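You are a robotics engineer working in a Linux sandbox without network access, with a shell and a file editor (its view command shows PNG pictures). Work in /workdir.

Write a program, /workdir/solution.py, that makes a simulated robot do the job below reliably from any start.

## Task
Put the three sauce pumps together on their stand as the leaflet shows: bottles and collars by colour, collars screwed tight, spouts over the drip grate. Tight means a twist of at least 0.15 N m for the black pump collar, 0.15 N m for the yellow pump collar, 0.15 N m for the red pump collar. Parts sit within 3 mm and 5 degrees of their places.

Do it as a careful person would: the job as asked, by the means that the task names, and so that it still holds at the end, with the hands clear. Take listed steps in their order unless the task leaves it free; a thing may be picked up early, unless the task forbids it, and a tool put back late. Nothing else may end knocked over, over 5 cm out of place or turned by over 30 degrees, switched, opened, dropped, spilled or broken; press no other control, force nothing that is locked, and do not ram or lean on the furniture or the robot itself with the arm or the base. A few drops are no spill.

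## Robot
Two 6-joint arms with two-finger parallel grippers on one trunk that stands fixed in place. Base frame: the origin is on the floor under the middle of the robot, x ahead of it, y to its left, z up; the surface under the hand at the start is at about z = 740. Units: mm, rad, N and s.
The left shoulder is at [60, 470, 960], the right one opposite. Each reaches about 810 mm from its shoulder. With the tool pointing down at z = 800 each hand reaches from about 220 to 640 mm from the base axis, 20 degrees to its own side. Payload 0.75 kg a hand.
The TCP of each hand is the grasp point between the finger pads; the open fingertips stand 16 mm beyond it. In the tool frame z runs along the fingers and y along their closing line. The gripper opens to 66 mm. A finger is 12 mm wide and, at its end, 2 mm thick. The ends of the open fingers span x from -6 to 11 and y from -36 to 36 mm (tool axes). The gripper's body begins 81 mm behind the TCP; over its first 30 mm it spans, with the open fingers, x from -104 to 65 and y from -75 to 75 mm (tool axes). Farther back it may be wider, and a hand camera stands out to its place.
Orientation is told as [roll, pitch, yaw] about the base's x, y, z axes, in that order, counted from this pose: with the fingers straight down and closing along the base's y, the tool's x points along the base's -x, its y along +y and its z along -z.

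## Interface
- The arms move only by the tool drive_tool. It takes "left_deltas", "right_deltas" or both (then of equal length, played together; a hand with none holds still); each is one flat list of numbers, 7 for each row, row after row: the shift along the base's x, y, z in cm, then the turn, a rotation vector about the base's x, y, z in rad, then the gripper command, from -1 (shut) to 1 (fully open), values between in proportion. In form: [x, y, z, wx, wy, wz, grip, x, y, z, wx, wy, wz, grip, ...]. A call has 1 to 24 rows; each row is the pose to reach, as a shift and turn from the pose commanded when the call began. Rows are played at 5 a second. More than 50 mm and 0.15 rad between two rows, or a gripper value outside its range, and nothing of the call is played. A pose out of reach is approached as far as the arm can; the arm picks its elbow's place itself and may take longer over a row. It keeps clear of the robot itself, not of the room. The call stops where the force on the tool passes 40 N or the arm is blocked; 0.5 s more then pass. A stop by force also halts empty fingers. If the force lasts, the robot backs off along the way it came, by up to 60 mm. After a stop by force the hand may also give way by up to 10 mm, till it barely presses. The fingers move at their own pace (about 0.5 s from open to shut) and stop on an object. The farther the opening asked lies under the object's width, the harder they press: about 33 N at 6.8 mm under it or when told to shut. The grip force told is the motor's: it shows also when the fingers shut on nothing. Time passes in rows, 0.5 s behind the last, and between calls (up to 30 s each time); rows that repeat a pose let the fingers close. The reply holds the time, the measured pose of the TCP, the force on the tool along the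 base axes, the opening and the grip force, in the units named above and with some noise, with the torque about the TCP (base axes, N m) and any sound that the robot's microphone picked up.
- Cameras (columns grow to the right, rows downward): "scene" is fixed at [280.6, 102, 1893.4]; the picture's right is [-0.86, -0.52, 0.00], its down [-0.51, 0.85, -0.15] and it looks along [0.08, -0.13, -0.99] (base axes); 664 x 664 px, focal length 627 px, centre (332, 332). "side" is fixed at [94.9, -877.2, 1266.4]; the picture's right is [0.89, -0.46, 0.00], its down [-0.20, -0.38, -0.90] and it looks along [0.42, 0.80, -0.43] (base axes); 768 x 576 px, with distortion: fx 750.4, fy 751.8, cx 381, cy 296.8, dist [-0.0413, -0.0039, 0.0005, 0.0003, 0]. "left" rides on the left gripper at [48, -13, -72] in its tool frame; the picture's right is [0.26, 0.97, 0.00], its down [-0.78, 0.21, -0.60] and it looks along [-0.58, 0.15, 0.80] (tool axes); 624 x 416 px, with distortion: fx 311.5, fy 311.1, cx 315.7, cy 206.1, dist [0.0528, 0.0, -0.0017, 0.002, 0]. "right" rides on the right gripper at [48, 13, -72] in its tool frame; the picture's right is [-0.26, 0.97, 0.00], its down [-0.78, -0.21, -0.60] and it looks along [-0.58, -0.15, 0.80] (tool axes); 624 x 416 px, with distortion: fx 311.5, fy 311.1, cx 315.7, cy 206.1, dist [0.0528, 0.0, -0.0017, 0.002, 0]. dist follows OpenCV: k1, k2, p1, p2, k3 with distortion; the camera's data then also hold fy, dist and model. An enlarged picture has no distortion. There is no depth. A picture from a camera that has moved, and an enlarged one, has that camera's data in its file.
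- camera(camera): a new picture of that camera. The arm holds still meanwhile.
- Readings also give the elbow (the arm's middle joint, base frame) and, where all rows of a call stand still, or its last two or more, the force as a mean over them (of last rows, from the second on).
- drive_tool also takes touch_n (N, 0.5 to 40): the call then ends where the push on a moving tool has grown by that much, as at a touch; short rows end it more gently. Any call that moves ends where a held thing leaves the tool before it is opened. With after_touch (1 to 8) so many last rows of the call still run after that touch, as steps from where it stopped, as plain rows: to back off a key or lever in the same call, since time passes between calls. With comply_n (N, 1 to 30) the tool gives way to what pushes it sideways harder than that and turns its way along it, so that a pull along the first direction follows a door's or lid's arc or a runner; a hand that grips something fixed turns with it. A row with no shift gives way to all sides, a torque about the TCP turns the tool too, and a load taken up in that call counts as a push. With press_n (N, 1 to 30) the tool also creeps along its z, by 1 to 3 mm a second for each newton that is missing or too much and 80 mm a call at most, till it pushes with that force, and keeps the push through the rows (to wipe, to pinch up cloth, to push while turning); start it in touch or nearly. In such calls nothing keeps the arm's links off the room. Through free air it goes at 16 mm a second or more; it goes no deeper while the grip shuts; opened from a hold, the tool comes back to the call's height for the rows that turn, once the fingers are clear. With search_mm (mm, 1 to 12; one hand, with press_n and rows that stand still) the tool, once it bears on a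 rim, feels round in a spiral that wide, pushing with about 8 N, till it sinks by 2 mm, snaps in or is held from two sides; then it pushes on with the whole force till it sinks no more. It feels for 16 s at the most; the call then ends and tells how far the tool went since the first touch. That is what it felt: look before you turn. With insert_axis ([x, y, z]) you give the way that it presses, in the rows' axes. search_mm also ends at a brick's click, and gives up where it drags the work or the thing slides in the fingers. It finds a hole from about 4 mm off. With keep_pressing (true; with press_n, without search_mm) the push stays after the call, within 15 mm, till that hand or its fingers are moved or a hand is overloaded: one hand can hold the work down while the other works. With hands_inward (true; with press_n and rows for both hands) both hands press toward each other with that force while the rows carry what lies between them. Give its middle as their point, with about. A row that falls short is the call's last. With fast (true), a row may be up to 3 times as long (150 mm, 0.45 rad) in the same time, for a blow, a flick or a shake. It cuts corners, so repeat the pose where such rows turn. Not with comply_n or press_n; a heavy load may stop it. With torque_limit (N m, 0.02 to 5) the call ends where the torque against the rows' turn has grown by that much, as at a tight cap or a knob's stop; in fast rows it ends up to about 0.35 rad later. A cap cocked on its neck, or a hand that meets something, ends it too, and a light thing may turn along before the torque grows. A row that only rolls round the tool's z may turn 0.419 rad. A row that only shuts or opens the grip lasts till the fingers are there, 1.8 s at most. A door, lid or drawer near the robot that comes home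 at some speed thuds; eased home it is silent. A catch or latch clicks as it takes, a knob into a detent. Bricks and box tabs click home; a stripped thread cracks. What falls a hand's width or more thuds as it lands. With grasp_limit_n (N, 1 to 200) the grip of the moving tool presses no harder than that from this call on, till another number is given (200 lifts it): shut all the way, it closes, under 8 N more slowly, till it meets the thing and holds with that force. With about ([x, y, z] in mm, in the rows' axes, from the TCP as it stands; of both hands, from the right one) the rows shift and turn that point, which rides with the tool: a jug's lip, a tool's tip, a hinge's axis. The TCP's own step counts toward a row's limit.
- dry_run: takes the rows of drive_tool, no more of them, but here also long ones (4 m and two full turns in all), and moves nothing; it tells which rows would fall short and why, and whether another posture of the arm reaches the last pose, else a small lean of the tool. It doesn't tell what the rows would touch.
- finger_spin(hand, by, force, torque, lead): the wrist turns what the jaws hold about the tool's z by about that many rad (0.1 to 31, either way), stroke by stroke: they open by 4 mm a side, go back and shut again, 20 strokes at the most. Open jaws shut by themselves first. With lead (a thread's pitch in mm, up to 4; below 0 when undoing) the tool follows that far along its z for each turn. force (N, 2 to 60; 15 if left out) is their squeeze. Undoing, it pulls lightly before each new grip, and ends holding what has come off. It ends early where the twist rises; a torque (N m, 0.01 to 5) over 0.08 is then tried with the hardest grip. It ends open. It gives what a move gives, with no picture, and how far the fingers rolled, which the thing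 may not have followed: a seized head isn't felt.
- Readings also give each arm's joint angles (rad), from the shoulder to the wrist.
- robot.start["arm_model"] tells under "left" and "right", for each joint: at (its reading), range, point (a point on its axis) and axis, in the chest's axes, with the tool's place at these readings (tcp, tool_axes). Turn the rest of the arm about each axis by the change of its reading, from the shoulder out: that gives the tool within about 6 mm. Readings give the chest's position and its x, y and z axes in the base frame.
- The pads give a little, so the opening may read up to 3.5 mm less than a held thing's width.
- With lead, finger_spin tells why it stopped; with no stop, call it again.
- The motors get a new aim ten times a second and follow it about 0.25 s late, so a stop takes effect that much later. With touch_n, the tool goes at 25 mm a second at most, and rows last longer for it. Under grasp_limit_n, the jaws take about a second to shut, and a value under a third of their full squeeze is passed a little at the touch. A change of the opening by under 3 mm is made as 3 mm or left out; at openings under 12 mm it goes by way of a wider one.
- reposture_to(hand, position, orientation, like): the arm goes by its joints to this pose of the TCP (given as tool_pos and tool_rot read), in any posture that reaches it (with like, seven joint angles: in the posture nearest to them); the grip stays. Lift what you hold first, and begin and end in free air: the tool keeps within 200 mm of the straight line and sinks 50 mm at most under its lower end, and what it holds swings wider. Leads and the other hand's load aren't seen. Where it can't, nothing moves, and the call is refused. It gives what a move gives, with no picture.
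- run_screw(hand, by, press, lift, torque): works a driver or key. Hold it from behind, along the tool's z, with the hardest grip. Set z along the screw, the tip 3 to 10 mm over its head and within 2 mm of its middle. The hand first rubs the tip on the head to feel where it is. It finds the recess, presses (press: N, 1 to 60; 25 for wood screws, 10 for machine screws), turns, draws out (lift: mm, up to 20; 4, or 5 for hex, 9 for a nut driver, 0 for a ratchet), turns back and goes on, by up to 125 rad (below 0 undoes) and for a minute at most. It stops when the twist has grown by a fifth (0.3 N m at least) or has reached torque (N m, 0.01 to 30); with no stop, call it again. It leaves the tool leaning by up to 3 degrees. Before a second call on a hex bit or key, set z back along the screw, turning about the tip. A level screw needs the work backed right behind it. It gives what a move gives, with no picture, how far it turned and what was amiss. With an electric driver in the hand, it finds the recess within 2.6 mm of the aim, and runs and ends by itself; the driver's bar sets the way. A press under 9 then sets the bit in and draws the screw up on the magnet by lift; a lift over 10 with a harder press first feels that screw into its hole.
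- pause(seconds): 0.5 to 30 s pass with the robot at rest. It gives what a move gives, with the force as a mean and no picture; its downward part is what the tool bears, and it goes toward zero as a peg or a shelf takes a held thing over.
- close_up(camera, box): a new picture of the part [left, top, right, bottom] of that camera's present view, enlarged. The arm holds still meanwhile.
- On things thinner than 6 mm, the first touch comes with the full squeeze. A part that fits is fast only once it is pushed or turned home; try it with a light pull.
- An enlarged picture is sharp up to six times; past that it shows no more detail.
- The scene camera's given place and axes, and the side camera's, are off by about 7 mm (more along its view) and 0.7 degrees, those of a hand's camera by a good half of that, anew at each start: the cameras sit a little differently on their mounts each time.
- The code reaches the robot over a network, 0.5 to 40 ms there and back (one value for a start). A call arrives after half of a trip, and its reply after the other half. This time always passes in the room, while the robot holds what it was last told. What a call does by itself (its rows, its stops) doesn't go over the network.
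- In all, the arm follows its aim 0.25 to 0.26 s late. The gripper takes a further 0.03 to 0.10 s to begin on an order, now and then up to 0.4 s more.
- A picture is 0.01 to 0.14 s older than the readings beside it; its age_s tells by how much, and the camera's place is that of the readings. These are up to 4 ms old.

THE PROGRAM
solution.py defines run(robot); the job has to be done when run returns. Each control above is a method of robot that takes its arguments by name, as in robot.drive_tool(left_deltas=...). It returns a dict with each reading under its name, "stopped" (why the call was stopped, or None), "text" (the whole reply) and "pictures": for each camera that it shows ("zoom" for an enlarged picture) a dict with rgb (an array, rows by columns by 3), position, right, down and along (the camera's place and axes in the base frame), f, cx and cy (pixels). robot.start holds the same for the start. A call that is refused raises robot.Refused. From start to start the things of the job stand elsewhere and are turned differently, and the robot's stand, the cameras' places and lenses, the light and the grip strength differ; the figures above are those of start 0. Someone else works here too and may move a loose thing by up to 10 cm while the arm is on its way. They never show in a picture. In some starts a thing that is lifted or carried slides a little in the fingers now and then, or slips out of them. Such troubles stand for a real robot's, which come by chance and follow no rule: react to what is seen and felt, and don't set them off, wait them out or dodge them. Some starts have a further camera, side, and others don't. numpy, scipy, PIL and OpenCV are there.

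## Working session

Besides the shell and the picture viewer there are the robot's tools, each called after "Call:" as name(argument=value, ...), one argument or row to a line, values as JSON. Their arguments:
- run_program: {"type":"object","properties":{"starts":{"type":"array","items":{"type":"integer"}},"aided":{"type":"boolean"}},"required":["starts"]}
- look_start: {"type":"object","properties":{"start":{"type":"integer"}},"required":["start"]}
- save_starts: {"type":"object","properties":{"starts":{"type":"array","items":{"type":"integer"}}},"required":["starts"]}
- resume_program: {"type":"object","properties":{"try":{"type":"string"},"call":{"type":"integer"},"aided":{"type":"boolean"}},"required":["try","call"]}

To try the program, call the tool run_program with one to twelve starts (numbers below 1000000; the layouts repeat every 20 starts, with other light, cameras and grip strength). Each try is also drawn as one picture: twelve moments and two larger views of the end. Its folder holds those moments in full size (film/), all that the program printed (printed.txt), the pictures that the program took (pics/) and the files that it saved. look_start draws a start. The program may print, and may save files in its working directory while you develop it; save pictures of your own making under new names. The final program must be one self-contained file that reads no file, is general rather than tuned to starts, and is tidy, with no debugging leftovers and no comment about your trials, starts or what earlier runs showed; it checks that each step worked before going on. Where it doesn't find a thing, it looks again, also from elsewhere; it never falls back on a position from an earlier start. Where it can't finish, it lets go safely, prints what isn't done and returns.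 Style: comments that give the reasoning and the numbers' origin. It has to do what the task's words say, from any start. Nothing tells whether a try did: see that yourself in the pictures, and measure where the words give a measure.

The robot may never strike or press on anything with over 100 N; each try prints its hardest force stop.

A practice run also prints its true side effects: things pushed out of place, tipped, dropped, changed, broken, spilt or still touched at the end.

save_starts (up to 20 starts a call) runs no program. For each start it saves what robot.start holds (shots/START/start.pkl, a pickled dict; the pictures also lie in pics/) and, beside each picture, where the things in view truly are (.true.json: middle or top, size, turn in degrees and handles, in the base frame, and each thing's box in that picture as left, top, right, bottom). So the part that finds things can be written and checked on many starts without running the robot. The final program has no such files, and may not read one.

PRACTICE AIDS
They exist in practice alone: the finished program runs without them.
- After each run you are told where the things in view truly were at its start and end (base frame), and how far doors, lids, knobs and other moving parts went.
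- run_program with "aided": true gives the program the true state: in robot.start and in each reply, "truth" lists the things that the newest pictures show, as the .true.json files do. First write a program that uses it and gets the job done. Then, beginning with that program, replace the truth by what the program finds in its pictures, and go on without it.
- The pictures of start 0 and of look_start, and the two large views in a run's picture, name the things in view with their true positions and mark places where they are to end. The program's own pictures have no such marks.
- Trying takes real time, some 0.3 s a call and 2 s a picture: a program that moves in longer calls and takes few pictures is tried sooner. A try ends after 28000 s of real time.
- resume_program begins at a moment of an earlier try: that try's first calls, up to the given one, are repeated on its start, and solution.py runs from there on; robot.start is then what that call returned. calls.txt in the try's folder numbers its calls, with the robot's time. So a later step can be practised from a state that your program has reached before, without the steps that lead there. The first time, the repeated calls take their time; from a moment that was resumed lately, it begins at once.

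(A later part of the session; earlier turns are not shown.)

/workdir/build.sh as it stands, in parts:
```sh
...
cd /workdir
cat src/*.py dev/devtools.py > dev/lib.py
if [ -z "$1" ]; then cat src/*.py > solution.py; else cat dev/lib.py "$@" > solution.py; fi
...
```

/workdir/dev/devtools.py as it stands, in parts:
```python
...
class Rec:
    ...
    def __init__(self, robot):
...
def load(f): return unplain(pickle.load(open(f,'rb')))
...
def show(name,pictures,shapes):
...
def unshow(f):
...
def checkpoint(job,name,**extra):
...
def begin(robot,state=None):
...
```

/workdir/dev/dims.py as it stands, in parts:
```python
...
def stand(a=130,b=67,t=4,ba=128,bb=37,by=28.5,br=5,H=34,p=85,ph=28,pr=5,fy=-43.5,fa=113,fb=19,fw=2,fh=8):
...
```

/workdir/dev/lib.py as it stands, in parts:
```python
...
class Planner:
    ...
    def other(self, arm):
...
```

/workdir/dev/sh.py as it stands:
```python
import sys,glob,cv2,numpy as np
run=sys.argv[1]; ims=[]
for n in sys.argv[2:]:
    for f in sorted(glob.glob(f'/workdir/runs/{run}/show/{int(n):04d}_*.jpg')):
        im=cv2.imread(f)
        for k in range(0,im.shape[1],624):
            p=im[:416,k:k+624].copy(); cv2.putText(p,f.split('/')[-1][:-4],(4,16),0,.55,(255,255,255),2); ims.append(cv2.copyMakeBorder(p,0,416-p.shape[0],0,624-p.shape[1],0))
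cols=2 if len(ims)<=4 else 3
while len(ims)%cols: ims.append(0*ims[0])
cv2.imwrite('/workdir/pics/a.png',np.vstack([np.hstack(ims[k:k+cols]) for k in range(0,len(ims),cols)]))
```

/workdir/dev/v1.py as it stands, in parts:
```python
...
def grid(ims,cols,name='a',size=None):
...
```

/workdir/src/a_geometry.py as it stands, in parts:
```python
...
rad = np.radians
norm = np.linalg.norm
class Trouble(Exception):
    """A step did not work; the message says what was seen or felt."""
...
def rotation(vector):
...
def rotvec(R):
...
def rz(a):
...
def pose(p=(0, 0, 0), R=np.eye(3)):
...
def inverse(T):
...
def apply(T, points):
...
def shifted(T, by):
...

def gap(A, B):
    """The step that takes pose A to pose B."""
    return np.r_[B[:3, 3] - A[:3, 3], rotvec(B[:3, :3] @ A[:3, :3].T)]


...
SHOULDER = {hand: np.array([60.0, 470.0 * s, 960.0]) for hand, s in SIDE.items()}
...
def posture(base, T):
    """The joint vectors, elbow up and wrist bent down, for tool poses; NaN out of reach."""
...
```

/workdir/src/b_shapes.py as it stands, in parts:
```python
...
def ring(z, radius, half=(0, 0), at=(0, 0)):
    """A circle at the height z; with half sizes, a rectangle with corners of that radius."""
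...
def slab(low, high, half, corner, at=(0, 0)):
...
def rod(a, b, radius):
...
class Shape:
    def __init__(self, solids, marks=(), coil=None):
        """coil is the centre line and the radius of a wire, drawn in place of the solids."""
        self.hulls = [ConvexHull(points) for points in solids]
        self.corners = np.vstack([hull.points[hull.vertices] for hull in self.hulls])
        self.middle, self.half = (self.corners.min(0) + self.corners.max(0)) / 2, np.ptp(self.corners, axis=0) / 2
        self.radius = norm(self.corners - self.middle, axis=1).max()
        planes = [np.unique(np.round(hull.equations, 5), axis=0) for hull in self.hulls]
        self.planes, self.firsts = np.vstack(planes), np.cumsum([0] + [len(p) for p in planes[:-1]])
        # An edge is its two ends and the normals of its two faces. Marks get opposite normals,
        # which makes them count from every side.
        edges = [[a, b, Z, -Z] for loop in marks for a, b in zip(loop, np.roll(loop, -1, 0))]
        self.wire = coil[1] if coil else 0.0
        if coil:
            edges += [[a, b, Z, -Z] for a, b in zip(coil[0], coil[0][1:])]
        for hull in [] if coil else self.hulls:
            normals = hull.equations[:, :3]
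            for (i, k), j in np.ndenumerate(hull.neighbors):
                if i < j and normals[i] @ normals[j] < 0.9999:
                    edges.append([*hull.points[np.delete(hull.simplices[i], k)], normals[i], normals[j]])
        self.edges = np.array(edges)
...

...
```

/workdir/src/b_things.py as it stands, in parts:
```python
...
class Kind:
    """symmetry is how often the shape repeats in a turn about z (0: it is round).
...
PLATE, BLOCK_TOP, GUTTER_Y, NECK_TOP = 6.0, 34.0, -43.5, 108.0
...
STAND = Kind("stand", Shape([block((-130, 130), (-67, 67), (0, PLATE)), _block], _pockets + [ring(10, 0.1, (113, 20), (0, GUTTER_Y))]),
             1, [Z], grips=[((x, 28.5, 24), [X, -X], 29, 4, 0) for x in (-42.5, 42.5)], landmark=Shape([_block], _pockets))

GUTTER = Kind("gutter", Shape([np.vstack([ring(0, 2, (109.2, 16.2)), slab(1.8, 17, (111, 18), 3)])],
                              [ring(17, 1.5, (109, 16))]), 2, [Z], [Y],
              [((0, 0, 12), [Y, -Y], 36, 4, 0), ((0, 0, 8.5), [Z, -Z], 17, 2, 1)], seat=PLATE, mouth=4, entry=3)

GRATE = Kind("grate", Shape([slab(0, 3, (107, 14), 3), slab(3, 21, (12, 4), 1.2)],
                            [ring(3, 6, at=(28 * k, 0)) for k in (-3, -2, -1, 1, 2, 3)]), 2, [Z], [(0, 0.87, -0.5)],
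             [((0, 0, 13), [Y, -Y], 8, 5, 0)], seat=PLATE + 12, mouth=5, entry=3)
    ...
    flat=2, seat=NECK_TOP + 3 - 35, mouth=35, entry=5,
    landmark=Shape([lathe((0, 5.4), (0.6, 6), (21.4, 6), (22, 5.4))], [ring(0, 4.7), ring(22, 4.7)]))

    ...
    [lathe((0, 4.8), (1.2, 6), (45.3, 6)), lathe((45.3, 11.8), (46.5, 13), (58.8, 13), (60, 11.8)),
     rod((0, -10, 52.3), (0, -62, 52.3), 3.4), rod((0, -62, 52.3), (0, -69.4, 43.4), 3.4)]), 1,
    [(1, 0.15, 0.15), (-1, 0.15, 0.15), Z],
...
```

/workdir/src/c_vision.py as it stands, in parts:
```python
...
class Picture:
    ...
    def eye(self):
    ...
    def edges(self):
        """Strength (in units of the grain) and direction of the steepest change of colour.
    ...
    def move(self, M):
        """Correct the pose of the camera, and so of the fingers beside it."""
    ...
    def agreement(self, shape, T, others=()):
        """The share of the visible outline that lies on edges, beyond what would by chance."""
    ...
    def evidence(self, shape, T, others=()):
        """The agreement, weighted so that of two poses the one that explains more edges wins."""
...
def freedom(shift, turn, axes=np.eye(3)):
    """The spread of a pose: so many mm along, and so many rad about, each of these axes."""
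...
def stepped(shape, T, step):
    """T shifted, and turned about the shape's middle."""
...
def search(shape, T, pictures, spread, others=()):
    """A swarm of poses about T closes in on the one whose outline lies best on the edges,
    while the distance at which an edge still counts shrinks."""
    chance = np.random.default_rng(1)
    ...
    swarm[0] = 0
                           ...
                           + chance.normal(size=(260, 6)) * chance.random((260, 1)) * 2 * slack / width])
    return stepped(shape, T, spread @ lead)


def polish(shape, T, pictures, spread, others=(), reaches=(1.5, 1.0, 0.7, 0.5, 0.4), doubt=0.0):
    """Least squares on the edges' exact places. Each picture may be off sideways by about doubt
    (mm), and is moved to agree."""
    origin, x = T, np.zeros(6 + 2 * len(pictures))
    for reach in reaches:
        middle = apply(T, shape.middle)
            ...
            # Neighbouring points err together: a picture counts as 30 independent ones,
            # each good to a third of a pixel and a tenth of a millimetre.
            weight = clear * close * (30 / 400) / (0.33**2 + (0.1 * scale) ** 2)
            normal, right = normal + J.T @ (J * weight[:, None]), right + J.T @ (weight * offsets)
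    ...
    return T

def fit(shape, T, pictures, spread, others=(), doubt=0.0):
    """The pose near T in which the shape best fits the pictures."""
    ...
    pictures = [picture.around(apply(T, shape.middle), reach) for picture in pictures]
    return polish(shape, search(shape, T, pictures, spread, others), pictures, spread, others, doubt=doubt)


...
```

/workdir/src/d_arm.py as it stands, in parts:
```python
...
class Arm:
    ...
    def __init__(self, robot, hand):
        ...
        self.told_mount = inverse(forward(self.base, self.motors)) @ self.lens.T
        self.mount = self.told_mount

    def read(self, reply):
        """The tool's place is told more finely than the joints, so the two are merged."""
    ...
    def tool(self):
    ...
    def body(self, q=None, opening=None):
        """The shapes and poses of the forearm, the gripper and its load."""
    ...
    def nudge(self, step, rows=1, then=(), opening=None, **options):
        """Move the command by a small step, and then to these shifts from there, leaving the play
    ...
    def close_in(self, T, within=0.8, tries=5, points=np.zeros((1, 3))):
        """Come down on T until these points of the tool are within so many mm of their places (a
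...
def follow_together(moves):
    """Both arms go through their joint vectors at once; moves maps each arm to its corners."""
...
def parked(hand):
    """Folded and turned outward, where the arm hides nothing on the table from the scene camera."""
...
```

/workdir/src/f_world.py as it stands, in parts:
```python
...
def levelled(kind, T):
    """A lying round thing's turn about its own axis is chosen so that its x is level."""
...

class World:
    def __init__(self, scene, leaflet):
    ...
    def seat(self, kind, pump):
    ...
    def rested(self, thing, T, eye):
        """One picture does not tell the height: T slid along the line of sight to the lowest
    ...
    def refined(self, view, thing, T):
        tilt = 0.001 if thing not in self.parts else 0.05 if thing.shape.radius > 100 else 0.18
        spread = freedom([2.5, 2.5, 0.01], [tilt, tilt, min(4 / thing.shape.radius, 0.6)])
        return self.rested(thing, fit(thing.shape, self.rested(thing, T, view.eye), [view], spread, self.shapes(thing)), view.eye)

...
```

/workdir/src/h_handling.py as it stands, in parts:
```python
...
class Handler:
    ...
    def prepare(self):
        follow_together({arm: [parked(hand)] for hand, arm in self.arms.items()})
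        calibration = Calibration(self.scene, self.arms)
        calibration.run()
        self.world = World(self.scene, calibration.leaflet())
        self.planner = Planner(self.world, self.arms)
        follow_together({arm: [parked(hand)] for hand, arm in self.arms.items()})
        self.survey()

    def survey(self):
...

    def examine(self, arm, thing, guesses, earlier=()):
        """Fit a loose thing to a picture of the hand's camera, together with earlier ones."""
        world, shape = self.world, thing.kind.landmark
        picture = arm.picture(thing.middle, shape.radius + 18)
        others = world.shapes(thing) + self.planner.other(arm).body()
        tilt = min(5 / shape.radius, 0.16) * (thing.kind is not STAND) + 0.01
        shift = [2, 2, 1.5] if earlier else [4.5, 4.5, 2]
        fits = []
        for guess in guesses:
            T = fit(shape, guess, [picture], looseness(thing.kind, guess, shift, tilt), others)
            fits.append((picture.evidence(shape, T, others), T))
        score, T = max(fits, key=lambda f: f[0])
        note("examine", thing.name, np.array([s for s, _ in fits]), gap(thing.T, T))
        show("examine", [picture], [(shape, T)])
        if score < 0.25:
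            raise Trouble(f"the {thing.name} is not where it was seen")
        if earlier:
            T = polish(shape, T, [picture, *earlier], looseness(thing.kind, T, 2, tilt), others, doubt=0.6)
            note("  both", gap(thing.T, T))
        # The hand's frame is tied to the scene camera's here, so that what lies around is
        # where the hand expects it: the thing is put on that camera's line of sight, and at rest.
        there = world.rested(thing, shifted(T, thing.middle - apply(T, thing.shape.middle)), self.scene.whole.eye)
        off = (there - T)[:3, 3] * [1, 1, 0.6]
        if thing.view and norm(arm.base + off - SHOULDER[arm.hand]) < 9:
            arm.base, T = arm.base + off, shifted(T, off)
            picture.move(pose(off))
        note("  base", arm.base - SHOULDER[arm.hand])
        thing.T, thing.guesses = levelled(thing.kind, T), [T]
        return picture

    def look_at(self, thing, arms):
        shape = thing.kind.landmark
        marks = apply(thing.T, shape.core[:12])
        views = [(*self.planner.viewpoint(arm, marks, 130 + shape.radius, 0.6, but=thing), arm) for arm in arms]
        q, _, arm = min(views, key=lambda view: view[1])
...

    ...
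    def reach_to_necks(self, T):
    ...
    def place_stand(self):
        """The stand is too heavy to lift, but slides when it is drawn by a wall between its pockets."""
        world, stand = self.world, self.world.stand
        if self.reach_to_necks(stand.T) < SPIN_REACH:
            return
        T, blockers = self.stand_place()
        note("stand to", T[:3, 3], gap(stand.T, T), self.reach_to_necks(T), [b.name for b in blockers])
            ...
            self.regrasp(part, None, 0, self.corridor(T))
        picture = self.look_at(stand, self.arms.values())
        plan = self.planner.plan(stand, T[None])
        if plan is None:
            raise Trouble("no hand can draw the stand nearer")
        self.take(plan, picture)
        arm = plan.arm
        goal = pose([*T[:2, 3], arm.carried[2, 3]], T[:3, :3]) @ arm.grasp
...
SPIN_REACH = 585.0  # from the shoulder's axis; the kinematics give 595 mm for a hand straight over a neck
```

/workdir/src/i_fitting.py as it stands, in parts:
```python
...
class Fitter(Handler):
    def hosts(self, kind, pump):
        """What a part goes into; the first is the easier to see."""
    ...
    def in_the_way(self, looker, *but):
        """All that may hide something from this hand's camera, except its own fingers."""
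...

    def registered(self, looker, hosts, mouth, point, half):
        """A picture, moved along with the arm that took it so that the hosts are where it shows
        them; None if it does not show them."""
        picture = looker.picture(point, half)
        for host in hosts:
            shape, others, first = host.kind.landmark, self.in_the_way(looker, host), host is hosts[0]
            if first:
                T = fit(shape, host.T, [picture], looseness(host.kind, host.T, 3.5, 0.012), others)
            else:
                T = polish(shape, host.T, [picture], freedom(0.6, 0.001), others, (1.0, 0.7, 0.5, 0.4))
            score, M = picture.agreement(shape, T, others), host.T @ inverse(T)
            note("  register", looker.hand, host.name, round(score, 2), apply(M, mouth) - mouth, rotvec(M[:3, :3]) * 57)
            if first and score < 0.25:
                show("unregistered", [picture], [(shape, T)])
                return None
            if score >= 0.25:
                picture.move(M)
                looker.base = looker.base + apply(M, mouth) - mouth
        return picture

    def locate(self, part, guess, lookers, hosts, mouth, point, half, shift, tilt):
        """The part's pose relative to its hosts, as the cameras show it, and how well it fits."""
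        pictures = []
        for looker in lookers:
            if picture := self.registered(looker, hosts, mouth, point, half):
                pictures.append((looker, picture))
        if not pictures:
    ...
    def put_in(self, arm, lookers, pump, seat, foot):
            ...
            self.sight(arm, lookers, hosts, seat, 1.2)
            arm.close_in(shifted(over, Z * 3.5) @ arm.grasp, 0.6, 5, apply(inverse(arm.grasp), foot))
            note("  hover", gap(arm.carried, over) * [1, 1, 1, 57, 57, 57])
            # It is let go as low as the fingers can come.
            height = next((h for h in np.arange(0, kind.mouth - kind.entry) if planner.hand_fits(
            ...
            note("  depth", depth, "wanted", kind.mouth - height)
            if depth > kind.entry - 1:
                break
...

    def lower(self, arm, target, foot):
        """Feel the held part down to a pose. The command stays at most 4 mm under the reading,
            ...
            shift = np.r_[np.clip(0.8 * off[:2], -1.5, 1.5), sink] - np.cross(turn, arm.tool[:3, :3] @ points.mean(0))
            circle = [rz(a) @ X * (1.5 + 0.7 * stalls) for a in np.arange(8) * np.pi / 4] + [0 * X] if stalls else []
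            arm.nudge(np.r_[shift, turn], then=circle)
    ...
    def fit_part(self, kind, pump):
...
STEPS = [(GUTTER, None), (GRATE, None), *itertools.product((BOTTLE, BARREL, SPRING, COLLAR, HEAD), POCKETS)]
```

```bash
cd /workdir; cut -c1-200 runs/020_start5/log.txt | sed -n '14,90p'; echo; cut -c1-200 runs/020_start0/log.txt | grep -v register| tail -45
```

```text
[69 t92 c33] stand at [383.04  17.81 740.11] -1.6459994616755047 574.4079512013882
[69 t92 c33] CHECKPOINT stand 69
[69 t92 c33] plans [('left', 0.38)]
[71 t101 c33] examine gutter [0.56 0.59] [-1.08 -1.14 -4.5  -0.01  0.06  0.  ]
[71 t101 c33]   base [0.49 0.88 2.88]
[71 t101 c33] take gutter left cost 0.15 tool [410.55 306.21 772.54] [ 0.03 -0.02 -1.  ] grasp [ 2.  0. 24.] 56
[73 t106 c33] examine gutter [0.45] [-0.65  0.34 -0.34 -0.    0.01 -0.  ]
[73 t106 c33]   both [-0.39 -0.02 -0.3  -0.    0.01 -0.  ]
[73 t106 c33]   base [0.59 0.01 4.24]
[79 t112 c33]   miss [ 1.71  0.03  2.51 -0.   -0.    0.01]
[80 t113 c33]   width 35.5 of 36
[82 t117 c34] observer 3.4078724126715363
[85 t130 c34] CHECKPOINT above 85
[86 t130 c34]   register left stand 0.81 [ 0.8   0.45 -3.85] [-0.21  0.42 -0.12]
[87 t130 c34]   register right stand 0.8 [-1.32 -0.3   0.82] [-0.65  0.32 -0.37]
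[87 t130 c35]   locate gutter [0.49 0.71] [ 0.37 -0.73  2.29  1.21  1.91 -0.08]
[87 t130 c35] sight gutter to seat [ -6.63  -0.29 -26.47  -0.25  -1.33  -1.3 ]
[90 t132 c35]   register left stand 0.75 [-0.21  0.08  0.41] [-0.11  0.53 -0.09]
[91 t132 c35]   register right stand 0.84 [-0.69 -0.83  0.31] [0.18 0.31 0.72]
[91 t132 c35]   locate gutter [0.55 0.62] [-1.89  1.83  0.58  0.02  0.88  0.07]
[91 t132 c35] sight gutter to seat [  1.05  -1.51 -13.84   0.18  -0.89  -0.33]
[96 t136 c35]   hover [-0.46  1.96 -0.5   0.12  0.19 -0.02]
[97 t137 c35]     lower [-0.85  2.35 -3.13  0.48  0.08  0.08] lead [-3.4  -1.61 -4.59] 1
[98 t140 c35]     lower [-0.75  2.18 -3.14  0.88  0.27  0.06] lead [-3.87 -0.49 -4.93] 2
[99 t142 c35]     lower [ 0.2   0.18 -2.6   0.16 -0.11 -0.02] lead [-3.62 -0.94 -4.39] 3
[100 t145 c35]     lower [-0.01  0.51 -2.51  0.26 -0.1  -0.03] lead [-3.68 -0.53 -4.87] 4
[101 t147 c35]     lower [-0.68  0.76 -2.28 -0.19  0.34 -0.02] lead [-4.3   0.22 -4.76] 5
[102 t147 c35]   register left stand 0.82 [-0.46  0.26 -0.1 ] [-0.1   0.34 -0.06]
[103 t147 c35]   register right stand 0.86 [ 0.9   0.25 -0.38] [-0.26  0.14  0.13]
[103 t147 c35]   locate gutter [0.55 0.58] [-0.31 -0.13  0.57  0.09 -0.17  0.09]
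[103 t147 c35] sight gutter to seat [-1.42  1.77 -3.77 -0.14  0.6  -0.14]
[103 t147 c35]   depth -0.3015636342505559 wanted 3
[108 t152 c35]   register left stand 0.81 [ 0.34 -0.15 -0.17] [-0.15  0.51 -0.11]
[109 t152 c35]   register right stand 0.86 [ 0.49  0.28 -0.35] [-0.27  0.19  0.1 ]
[109 t152 c35]   locate gutter [0.56 0.64] [ 0.13  0.67  0.12 -0.09 -0.08 -0.09]
[109 t152 c36] sight gutter to seat [  0.29  -2.82 -10.5    0.03  -0.21   0.06]
[114 t156 c36]   hover [ 0.15  1.17 -2.33 -0.02  0.06  0.04]
[115 t156 c36]     lower [-0.95  3.09 -3.75  0.42  0.33  0.03] lead [-3.95 -2.34 -3.4 ] 0
[116 t157 c36]     lower [-1.13  3.24 -3.36  0.61  0.52  0.09] lead [-4.76 -0.81 -4.55] 1
[117 t160 c36]     lower [ 0.14  1.68 -3.44  0.33  0.03 -0.31] lead [-4.45 -0.92 -5.03] 2
[118 t162 c36]     lower [ 0.65 -0.03 -2.82 -0.05 -0.25 -0.32] lead [-3.95 -1.24 -4.36] 0
[119 t163 c36]     lower [ 0.49 -0.   -2.72  0.02 -0.12 -0.31] lead [-3.62 -1.24 -4.91] 1
[120 t165 c36]     lower [ 0.36  0.02 -2.73  0.15 -0.05 -0.15] lead [-3.37 -1.26 -4.99] 2
[121 t168 c36]     lower [ 0.37  0.13 -2.83  0.12 -0.11 -0.04] lead [-3.11 -1.16 -5.08] 3
[122 t170 c36]     lower [ 0.22  0.   -2.71 -0.25  0.1   0.37] lead [-2.94 -1.08 -4.88] 4
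[123 t173 c36]     lower [ 0.14 -0.03 -2.61 -0.36  0.06  0.38] lead [-2.8  -1.03 -4.93] 5
[124 t173 c36]   register left stand 0.83 [-0.23  0.08  0.03] [-0.17  0.49 -0.14]
[125 t173 c36]   register right stand 0.81 [ 3.61  1.81 -2.35] [0.05 0.31 0.01]
[125 t173 c36]   locate gutter [0.5  0.61] [-1.    1.47  2.34  0.76  0.9   0.29]
[125 t173 c36] sight gutter to seat [ 0.02 -0.31 -6.13 -0.99 -0.72  0.06]
[125 t173 c36]   depth -4.160037611564007 wanted 3
[130 t177 c36]   register left stand 0.85 [ 0.67 -0.18 -0.66] [-0.32  0.33 -0.24]
[131 t177 c36]   register right stand 0.84 [ 1.67  0.43 -1.27] [-0.47 -0.37 -0.59]
[131 t177 c36]   locate gutter [0.55 0.65] [ 0.78 -1.69 -1.24 -0.34 -0.34 -0.37]
[131 t177 c36] sight gutter to seat [ -3.85   3.49 -12.22   1.16   0.64   0.35]
[136 t181 c36]   hover [ 1.26  0.45 -1.51 -0.12 -0.15 -0.05]
[137 t182 c36]     lower [ 0.15  2.37 -3.54  0.38  0.11  0.05] lead [-2.1  -4.87 -4.01] 0
[138 t183 c36]     lower [-0.96  3.89 -3.46  0.81  0.4   0.04] lead [-2.96 -2.03 -4.85] 1
[139 t185 c36]     lower [-0.96  3.79 -3.46  0.8   0.4   0.04] lead [-3.66 -0.76 -4.9 ] 2
[140 t188 c36]     lower [-0.1   2.43 -3.54  0.18 -0.06 -0.05] lead [-3.65 -0.59 -5.  ] 3
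[141 t190 c36]     lower [-0.13  0.37 -2.8  -0.38  0.19  0.17] lead [-3.74 -1.02 -4.28] 0
[142 t191 c36]     lower [-0.14  0.41 -2.9  -0.19  0.16  0.17] lead [-3.8  -0.66 -5.15] 1
[143 t194 c36]     lower [-0.1   0.32 -2.92  0.22  0.25  0.33] lead [-3.76 -0.5  -5.03] 2
[144 t196 c36]     lower [ 0.09  0.15 -3.04  0.29 -0.17  0.17] lead [-3.68 -0.48 -5.08] 3
[145 t199 c36]     lower [ 0.15 -0.22 -2.93  0.05 -0.26 -0.06] lead [-3.61 -0.72 -4.86] 4
[146 t201 c36]     lower [ 0.13 -0.05 -2.79 -0.41  0.1  -0.33] lead [-3.54 -0.6  -4.89] 5
[147 t201 c36]   register left stand 0.83 [-0.69  0.24  0.83] [-0.13  0.38 -0.08]
[148 t201 c37]   register right stand 0.87 [-1.59 -0.44  1.1 ] [ 0.05 -0.01 -0.02]
[148 t201 c37]   locate gutter [0.53 0.54] [-0.34 -0.18  0.38  0.64  0.66  0.25]
[148 t201 c37] sight gutter to seat [-0.1   0.87 -5.13 -0.9  -0.49 -0.62]
[148 t201 c37]   depth -2.951410801075099 wanted 3
[153 t206 c37]   register left stand 0.86 [ 0.72 -0.15 -0.23] [-0.34  0.38 -0.17]
[154 t206 c37]   register right stand 0.82 [ 0.23 -0.01 -0.36] [-0.27 -0.27 -0.29]
[154 t206 c37]   locate gutter [0.57 0.61] [ 0.36 -0.57 -1.11 -0.32 -0.9  -0.15]
[154 t206 c37] sight gutter to seat [ -1.84   0.4  -11.31   0.45   0.99   0.13]
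[159 t210 c37]   hover [ 0.11  0.17 -1.19 -0.17 -0.03  0.08]
[160 t210 c37]     lower [-0.06  0.13 -2.98 -0.27 -0.11  0.08] lead [-1.44 -5.1  -3.82] 0

[88 t137 c42] CHECKPOINT stand 88
[88 t137 c42] plans [('left', 0.5)]
[90 t146 c42] examine gutter [0.58 0.58] [-1.67 -0.19 -2.2   0.    0.08  0.  ]
[90 t146 c42]   base [2.03 2.7  0.94]
[90 t146 c42] take gutter left cost 0.14 tool [430.47 348.23 772.48] [ 0.03 -0.   -1.  ] grasp [ 2.  0. 24.] 56
[93 t153 c42] examine gutter [0.54] [ 1.55 -2.21  0.29  0.01 -0.01 -0.  ]
[93 t153 c42]   both [ 0.96 -1.92  0.65  0.01 -0.01 -0.  ]
[93 t153 c42]   base [1.03 4.5  1.09]
[98 t157 c42]   miss [-0.21 -0.55  0.89 -0.   -0.    0.  ]
[99 t159 c42]   width 35.0 of 36
[101 t164 c43] observer 3.6342050646188757
[103 t174 c44] CHECKPOINT above 103
[105 t174 c44]   locate gutter [0.63] [ 1.84 -1.79 -0.15 -0.27  0.44  0.09]
[105 t174 c44] sight gutter to seat [  4.51   8.63 -28.12   0.17   0.26  -0.07]
[110 t177 c45]   locate gutter [0.52] [-0.75 -0.56  1.35  0.85 -0.01  0.43]
[110 t177 c45] sight gutter to seat [  1.08  -0.72 -12.55  -0.93   0.15  -0.58]
[115 t180 c45]   hover [-0.31 -1.01  1.24 -0.13  0.1   0.15]
[116 t181 c45]     lower [-1.39  1.54 -2.67  0.58  0.38 -0.04] lead [ 1.54  0.87 -4.92] 1
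[117 t184 c45]     lower [-1.29  2.05 -2.67  0.87  0.34 -0.05] lead [ 0.62  2.36 -4.89] 2
[118 t186 c45]     lower [-0.43  1.4  -2.47  0.22  0.03 -0.43] lead [ 0.37  3.26 -4.64] 3
[119 t189 c45]     lower [ 0.2   0.63 -2.37 -0.02 -0.01 -0.3 ] lead [ 0.61  3.64 -4.86] 4
[120 t191 c45]     lower [ 0.27  0.47 -2.37  0.11  0.07 -0.14] lead [ 0.87  3.94 -5.  ] 5
[122 t191 c45]   locate gutter [0.54] [ 0.32  1.9  -0.39  1.93  0.02 -0.04]
[122 t191 c45] sight gutter to seat [ 0.95 -2.01 -1.82 -1.98  0.06 -0.12]
[122 t191 c45]   depth -1.674366865215461 wanted 4
[128 t196 c45]   locate gutter [0.58] [ 0.04 -0.52 -0.08 -0.33  0.18 -0.05]
[128 t196 c45] sight gutter to seat [ 2.28  2.04 -6.37  0.82 -0.17  0.4 ]
[133 t200 c45]   hover [-0.9   1.94 -3.31  0.63  0.43 -0.23]
[134 t200 c45]     lower [-0.9   1.94 -7.21  0.63  0.43 -0.23] lead [ 6.41  8.46 -4.78] 1
[135 t203 c45]     lower [ 0.64 -0.52 -3.92 -0.17 -0.02  0.54] lead [ 7.08  7.62 -1.58] 0
[136 t204 c45]     lower [ 0.49 -0.51 -3.81 -0.14  0.07  0.49] lead [ 7.51  7.25 -4.93] 1
[137 t206 c45]     lower [ 0.19 -0.78 -1.11 -0.33  0.05  0.19] lead [ 7.64  6.68 -2.32] 0
[138 t207 c45]     lower [-0.14 -0.18  0.79 -0.02  0.1   0.18] lead [ 7.53  6.61 -3.16] 0
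[140 t207 c45]   locate gutter [0.51] [-0.08 -0.55  0.13  0.53 -0.08  0.35]
[140 t207 c46] sight gutter to seat [ 0.36  2.42  0.82 -0.72  0.22 -0.22]
[140 t207 c46]   depth 3.37237990497988 wanted 4
[140 t207 c46] CHECKPOINT in 140
[145 t211 c46]   locate gutter [0.48 0.63] [-0.67  1.16 -0.25  0.45  1.25  0.2 ]
[145 t211 c46] check gutter 0.6309473257597225 [-0.67  1.16 -0.25  0.45  1.25  0.2 ]
[145 t211 c46] CHECKPOINT gutter_None 145
[145 t211 c46] plans [('left', 0.08)]
[147 t214 c46] examine grate [0.74 0.73] [ 0.38 -2.05 -0.79  0.   -0.03  0.  ]
[147 t214 c46]   base [-0.17  1.4   0.93]
[147 t214 c46] take grate left cost 0.26 tool [351.51 302.53 773.77] [ 0.04  0.02 -1.  ] grasp [-2.  0. 24.] 28
[149 t217 c46] examine grate [0.11] [ 4.21  0.09  0.43  0.03 -0.02 -0.08]
```

```bash
cd /workdir; python3 dev/sh.py 020_start5 103 125 148; head -c 900 shots/5/pics/000_scene.true.json
```

```text
{"time_s": 0.0, "things": [{"name": "sauce stand", "centre": [497.0, -22.0, 757.0], "size": [260.0, 134.0, 34.0], "yaw": -91.0, "tilt": 0, "foot_top_z": [740.0, 774.0], "box": [233, 195, 380, 315]}, {"name": "black sauce bottle", "centre": [651.0, 333.0, 795.0], "size": [55.0, 55.0, 102.0], "yaw": -136.0, "tilt": 8, "foot_top_z": [739.0, 851.0], "box": [167, 75, 205, 127]}, {"name": "pump barrel", "centre": [605.0, -419.0, 758.0], "size": [27.0, 27.0, 93.0], "yaw": 22.0, "tilt": 91, "foot_top_z": [741.0, 776.0], "box": [487, 302, 537, 317]}, {"name": "pump spring", "centre": [336.0, -131.0, 751.0], "size": [12.0, 12.0, 22.0], "yaw": 105.0, "tilt": 0, "foot_top_z": [740.0, 762.0]}, {"name": "pump head", "centre": [494.0, -397.0, 775.0], "size": [26.0, 85.0, 60.0], "yaw": -168.0, "tilt": 81, "foot_top_z": [736.0, 814.0], "box": [467, 331, 499, 369]}, {"name": "yellow sauce bottle",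 "centre
```

View /workdir/pics/a.png

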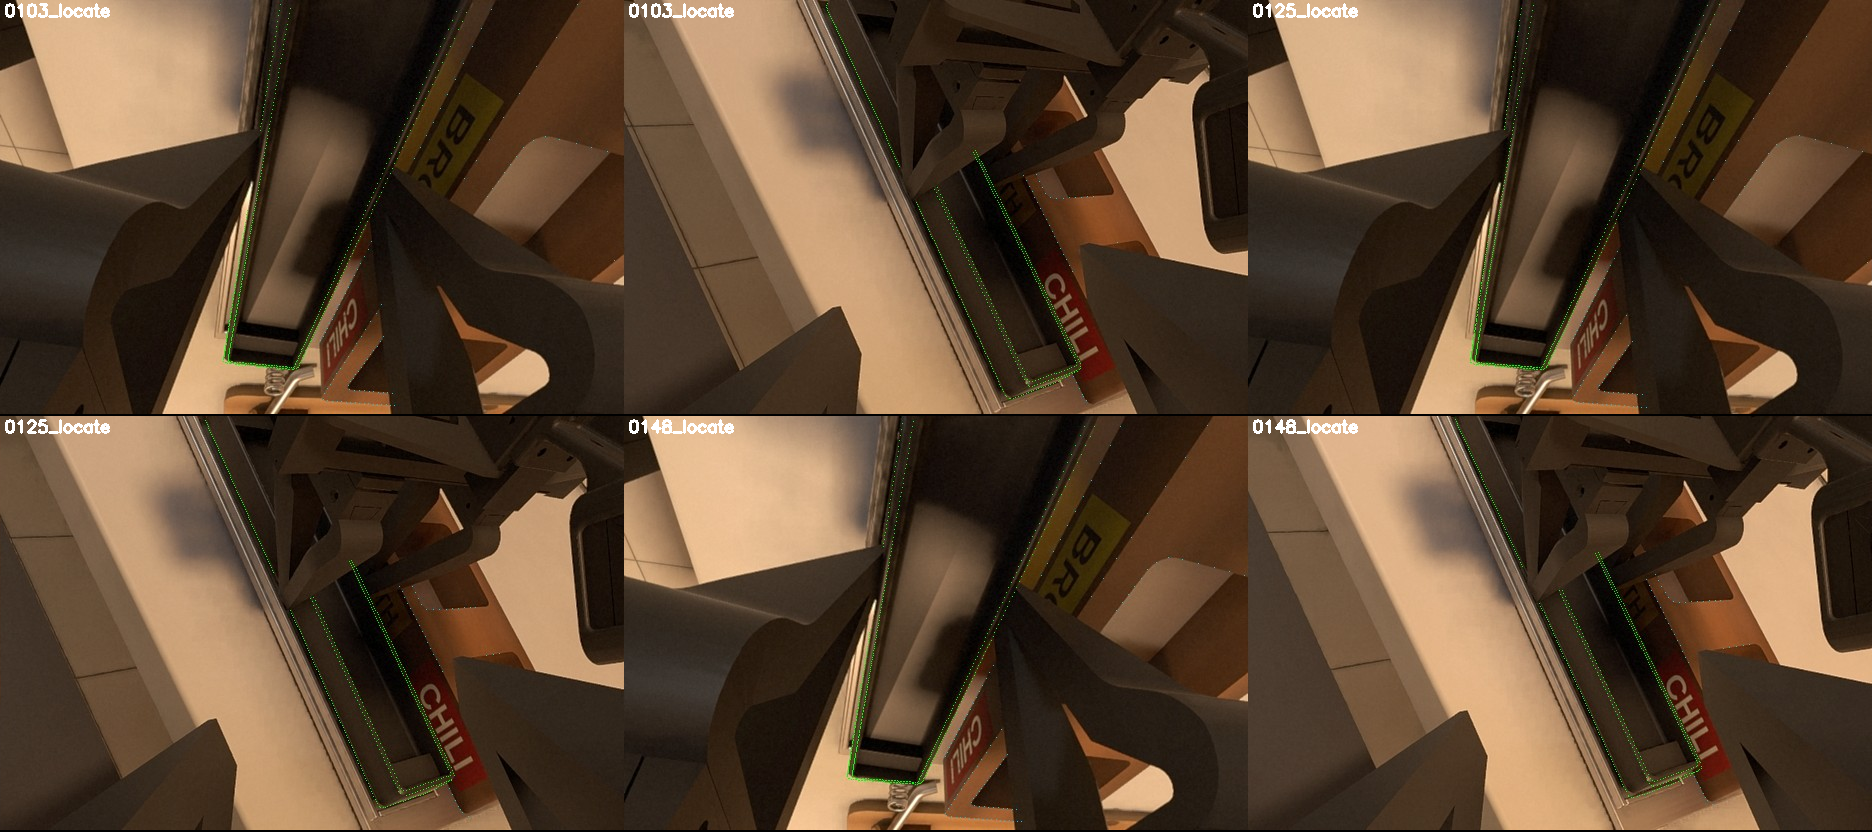

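```bash
cd /workdir; cat > dev/m7.py <<'E'
from m3 import *
fs=['runs/020_start5/show/0071_examine.pkl','runs/020_start0/show/0090_examine.pkl','runs/020_start0/show/0145_locate.pkl']
ims=[]
for f in fs:
    pics,shapes,world=unshow(f)
    for P in pics:
        ims.append(cv2.resize(np.uint8(255*(P.rgb/255)**.55),None,fx=1.5,fy=1.5,interpolation=cv2.INTER_CUBIC))
grid(ims,2)
E
python3 dev/m7.py
```

```text
(no output)
```

View /workdir/pics/a.png

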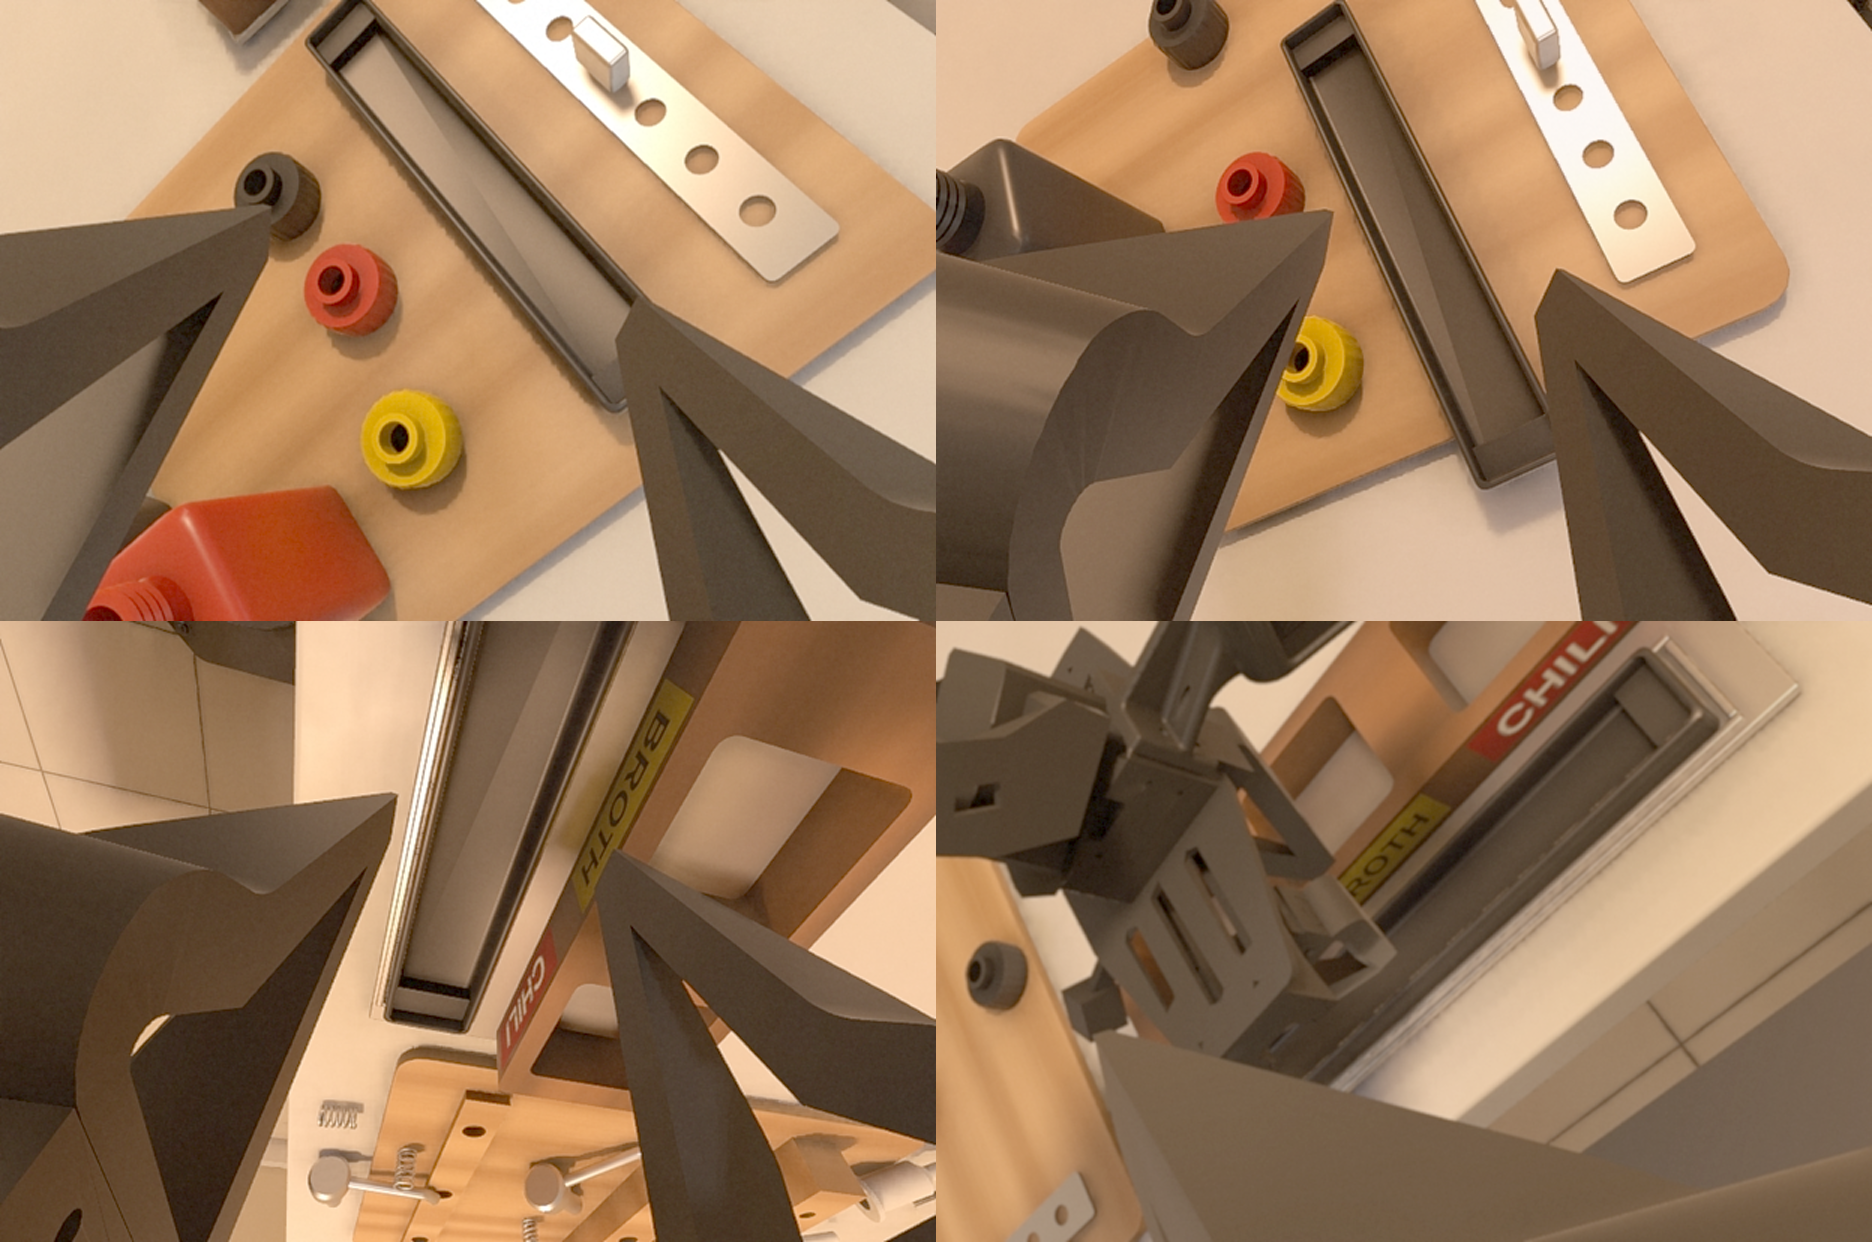

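```bash
cd /workdir; python3 - <<'E'
s=open('src/c_vision.py').read()
s=s.replace('''    """A swarm of poses about T closes in on the one whose outline lies best on the edges,
    while the distance at which an edge still counts shrinks."""''','''    """A swarm of poses about T closes in on the one whose outline lies best on the edges,
    while the distance at which an edge still counts shrinks. It is given in units of the spread."""''')
s=s.replace("    return stepped(shape, T, spread @ lead)\n\n\ndef polish(shape, T, pictures, spread, others=(), reaches=(1.5, 1.0, 0.7, 0.5, 0.4), doubt=0.0):",
"    return lead\n\n\ndef polish(shape, origin, pictures, spread, others=(), reaches=(1.5, 1.0, 0.7, 0.5, 0.4), doubt=0.0, lead=np.zeros(6)):")
s=s.replace("    origin, x = T, np.zeros(6 + 2 * len(pictures))\n","    T, x = stepped(shape, origin, spread @ lead), np.r_[lead, np.zeros(2 * len(pictures))]\n")
s=s.replace('''            # each good to a third of a pixel and a tenth of a millimetre.
            weight = clear * close * (30 / 400) / (0.33**2 + (0.1 * scale) ** 2)''','''            # each good to a third of a pixel and to the shape's own blur.
            weight = clear * close * (30 / 400) / (0.33**2 + (shape.blur * scale) ** 2)''')
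s=s.replace("    return polish(shape, search(shape, T, pictures, spread, others), pictures, spread, others, doubt=doubt)",
"    return polish(shape, T, pictures, spread, others, doubt=doubt, lead=search(shape, T, pictures, spread, others))")
open('src/c_vision.py','w').write(s)

s=open('src/b_shapes.py').read()
s=s.replace('''    def __init__(self, solids, marks=(), coil=None):
        """coil is the centre line and the radius of a wire, drawn in place of the solids."""
''','''    def __init__(self, solids, marks=(), coil=None, blur=0.15):
        """coil is the centre line and the radius of a wire, drawn in place of the solids.
        blur is how far (mm) highlights and rounded edges move the outline in a picture."""
        self.blur = blur
''')
open('src/b_shapes.py','w').write(s)

s=open('src/b_things.py').read()
a=s.index('GUTTER = Kind'); b=s.index('GRATE = Kind')
s=s[:a]+'''GUTTER = Kind("gutter", Shape([np.vstack([ring(0, 2, (110.1, 17.1)), slab(1, 16, (111, 18), 3), ring(17, 2, (110.1, 17.1))])],
                              [ring(17, 1.5, (108.4, 15.4))], blur=0.4), 2, [Z], [Y],
              [((0, 0, 13), [Y, -Y], 36, 3.5, 0), ((0, 0, 8.5), [Z, -Z], 17, 2, 1)], seat=PLATE, mouth=4, entry=3.5)

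'''+s[b:]
s=s.replace("[ring(0, 4.7), ring(22, 4.7)]))","[ring(0, 4.7), ring(22, 4.7)], blur=0.3))")
s=s.replace("rod((0, -62, 52.3), (0, -69.4, 43.4), 3.4)]), 1,","rod((0, -62, 52.3), (0, -69.4, 43.4), 3.4)], blur=0.25), 1,")
open('src/b_things.py','w').write(s)

s=open('src/f_world.py').read()
s=s.replace('''class World:''','''def upright(shape, T):
    """A pose that is nearly upright, made so; None for any other."""
    return stepped(shape, T, np.r_[0, 0, 0, np.cross(T[:3, 2], Z)]) if T[2, 2] > 0.97 else None


class World:''')
s=s.replace('''        tilt = 0.001 if thing not in self.parts else 0.05 if thing.shape.radius > 100 else 0.18
        spread = freedom([2.5, 2.5, 0.01], [tilt, tilt, min(4 / thing.shape.radius, 0.6)])
''','''        tilt = 0.001 if thing not in self.parts else 0.02 if thing.shape.radius > 100 else 0.18
        spread = freedom([2.5, 2.5, 0.01], [tilt, tilt, min(4 / thing.shape.radius, 0.6)])
''')
open('src/f_world.py','w').write(s)

s=open('src/h_handling.py').read()
a=s.index('    def examine('); b=s.index('    def look_at(')
s=s[:a]+'''    def examine(self, arm, thing, guesses, earlier=()):
        """Fit a loose thing to a picture of the hand's camera, together with earlier ones."""
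        world, kind, shape = self.world, thing.kind, thing.kind.landmark
        picture = arm.picture(thing.middle, shape.radius + 18)
        others = world.shapes(thing) + self.planner.other(arm).body()
        shift, fits = 2.0 if earlier else 4.0, []
        # One view tells tilt and height poorly, so standing flat on its support is the
        # favoured explanation; a tilted pose must explain a sixth more of the edges.
        flats = [world.rested(thing, T, self.scene.whole.eye) for guess in guesses if (T := upright(shape, guess)) is not None]
        starts = [(T, 1.0, 0.003, 1.0) for T in flats[:1]] + [(T, 2.0, min(5 / shape.radius, 0.16), 0.85) for T in guesses * (kind is not STAND)]
        for guess, height, tilt, favour in starts:
            spread = freedom([shift, shift, height * (3 if kind is STAND else 1)], [tilt, tilt, min(4 / shape.radius, 0.16)])
            T = fit(shape, guess, [picture], spread, others)
            fits.append((favour * picture.evidence(shape, T, others), T, spread))
        score, T, spread = max(fits, key=lambda f: f[0])
        note("examine", thing.name, len(flats[:1]), np.array([f[0] for f in fits]), gap(thing.T, T) * [1, 1, 1, 57, 57, 57])
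        show("examine", [picture], [(shape, T)])
        if score < 0.22:
            raise Trouble(f"the {thing.name} is not where it was seen")
        if earlier:
            T = polish(shape, T, [picture, *earlier], spread, others, doubt=0.8)
            note("  both", gap(thing.T, T) * [1, 1, 1, 57, 57, 57])
        # The hand's frame is tied to the scene camera's here, so that what lies around is
        # where the hand expects it: the thing is put on that camera's line of sight, and at rest.
        there = world.rested(thing, shifted(T, thing.middle - apply(T, thing.shape.middle)), self.scene.whole.eye)
        off = (there - T)[:3, 3] * [1, 1, 1 if kind is STAND else 0.4]
        if thing.view and norm(arm.base + off - SHOULDER[arm.hand]) < 9:
            arm.base, T = arm.base + off, shifted(T, off)
            picture.move(pose(off))
        note("  base", arm.base - SHOULDER[arm.hand])
        thing.T, thing.guesses = levelled(kind, T), [T]
        return picture

'''+s[b:]
s=s.replace('''        if self.reach_to_necks(stand.T) < SPIN_REACH:
            return
''','''        if self.reach_to_necks(stand.T) < SPIN_REACH:
            return
''')
s=s.replace('''        picture = self.look_at(stand, self.arms.values())
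        plan = self.planner.plan(stand, T[None])
        if plan is None:
            raise Trouble("no hand can draw the stand nearer")
''','''        plan = self.planner.plan(stand, T[None])
        if plan is None:
            raise Trouble("no hand can draw the stand nearer")
        picture = self.look_at(stand, [plan.arm])
''')
s=s.replace('''        follow_together({arm: [parked(hand)] for hand, arm in self.arms.items()})
        self.survey()
''','''        follow_together({arm: [parked(hand)] for hand, arm in self.arms.items()})
        self.survey()
        # The leaflet leaves the hands' heights open by a few mm; the stand's block settles them.
        for arm in self.arms.values():
            self.look_at(self.world.stand, [arm])
''')
open('src/h_handling.py','w').write(s)

s=open('src/i_fitting.py').read()
a=s.index('    def registered('); b=s.index('    def locate(')
s=s[:a]+'''    def registered(self, looker, hosts, mouth, point, half):
        """A picture, moved along with the arm that took it so that the hosts are where it shows
        them; None if it does not show them. The cameras point up to a degree off; that turn is
        kept for the next picture from nearly the same posture."""
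        picture = looker.picture(point, half)
        q, R = looker.aim
        moved = min(np.abs(looker.q - q).max() / 0.3, 1) ** 0.5
        picture.move(turn_about(mouth, R if moved < 1 else np.eye(3)))
        for host in hosts:
            shape, others, first = host.kind.landmark, self.in_the_way(looker, host), host is hosts[0]
            if first:
                T = fit(shape, host.T, [picture], freedom(0.5 + 2.5 * moved, 0.002 + 0.01 * moved), others)
            else:
                T = polish(shape, host.T, [picture], freedom([0.5, 0.5, 0.2], 0.0005), others, (1.0, 0.7, 0.5, 0.4))
            score, M = picture.agreement(shape, T, others), host.T @ inverse(T)
            note("  register", looker.hand, host.name, round(score, 2), apply(M, mouth) - mouth, rotvec(M[:3, :3]) * 57)
            if first and score < 0.25:
                show("unregistered", [picture], [(shape, T)])
                return None
            if score >= 0.25:
                picture.move(M)
                looker.base = looker.base + apply(M, mouth) - mouth
        looker.aim = looker.q, picture.T[:3, :3] @ (looker.tool @ looker.mount)[:3, :3].T
        return picture

'''+s[b:]
s=s.replace('''            arm.close_in(shifted(over, Z * 3.5) @ arm.grasp, 0.6, 5, apply(inverse(arm.grasp), foot))
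            note("  hover", gap(arm.carried, over) * [1, 1, 1, 57, 57, 57])
''','''            if kind in (GUTTER, GRATE):
                self.hook_in(arm, seat, foot)
            else:
                arm.close_in(shifted(over, Z * 3.5) @ arm.grasp, 0.6, 5, apply(inverse(arm.grasp), foot))
            note("  hover", gap(arm.carried, over) * [1, 1, 1, 57, 57, 57])
''')
s=s.replace('''    def lower(self''','''    def hook_in(self, arm, seat, foot):
        """A long part's place is seen well across it but poorly along it. So the end that the
        camera sees goes in first, 4 mm short, and is then slid against the end of the opening."""
        kind = arm.load.kind
        ahead = -seat[:3, 0] * np.sign(seat[:3, 0] @ arm.tool[:3, 0])
        tilted = turn_about(seat[:3, 3] + ahead * kind.shape.half[0], rotation(np.cross(Z, ahead) * 0.03)) @ seat
        arm.close_in(shifted(tilted, Z * (kind.mouth + 3) - 4 * ahead) @ arm.grasp, 0.7, 5, apply(inverse(arm.grasp), foot))
        note("  hook", gap(arm.carried, shifted(tilted, -4 * ahead)) * [1, 1, 1, 57, 57, 57])
        self.lower(arm, shifted(tilted, -4 * ahead), foot)
        arm.nudge(np.r_[8 * ahead, 0, 0, 0], rows=4)
        note("  slid", gap(arm.carried, seat) * [1, 1, 1, 57, 57, 57])
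        arm.nudge(np.r_[0, 0, -3, gap(arm.carried, seat)[3:]], rows=3)

    def lower(self''')
s=s.replace("circle = [rz(a) @ X * (1.5 + 0.7 * stalls)","circle = [rz(a) @ X * (2 + 1.2 * stalls)")
s=s.replace("if depth > kind.entry - 1:","if depth > kind.entry - 1.7:")
open('src/i_fitting.py','w').write(s)

s=open('src/a_geometry.py').read()
s=s.replace('''def gap(A, B):''','''def turn_about(point, R):
    return pose(point - R @ point, R)


def gap(A, B):''')
open('src/a_geometry.py','w').write(s)
s=open('src/d_arm.py').read()
s=s.replace('''        self.mount = self.told_mount
''','''        self.mount = self.told_mount
        self.aim = np.zeros(6), np.eye(3)  # a posture, and the turn that its last picture needed
''')
open('src/d_arm.py','w').write(s)

s=open('dev/devtools.py').read()
s+='''
_note=note
def note(*words):
    if words and words[0] in('sight','check') and _robot and _robot.truth:
        w=_robot.job.world; t={}
        S=[i for i in _robot.truth if i['name']=='sauce stand']
        key=words[1].split()[-1]
        if S: _robot.S=S[0]
        S=getattr(_robot,'S',None)
        if S:
            near=[i for i in _robot.truth if key in i['name'] and norm(np.subtract(i['centre'],S['centre'])[:2])<150]
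            words+=('TRUE',[(np.round(rz(-rad(S['yaw']))@(np.subtract(i['centre'],[*S['centre'][:2],740])),1).tolist(),i['yaw']-S['yaw'],i['tilt']) for i in near],)
    _note(*words)
'''
open('dev/devtools.py','w').write(s)
E
cat > dev/j1.py <<'E'
def run(robot):
    job,_=begin(robot)
    job.prepare(); checkpoint(job,'surveyed')
    job.place_stand(); checkpoint(job,'stand')
    for kind,pump in STEPS[:12]:
        try: job.fit_part(kind,pump)
        except Trouble as t:
            note('TROUBLE',t)
            if any(a.load for a in job.arms.values()): return
            job.survey(); job.fit_part(kind,pump)
        checkpoint(job,f'{kind.name}_{pump}')
E
./build.sh dev/j1.py
```

```text
(no output)
```

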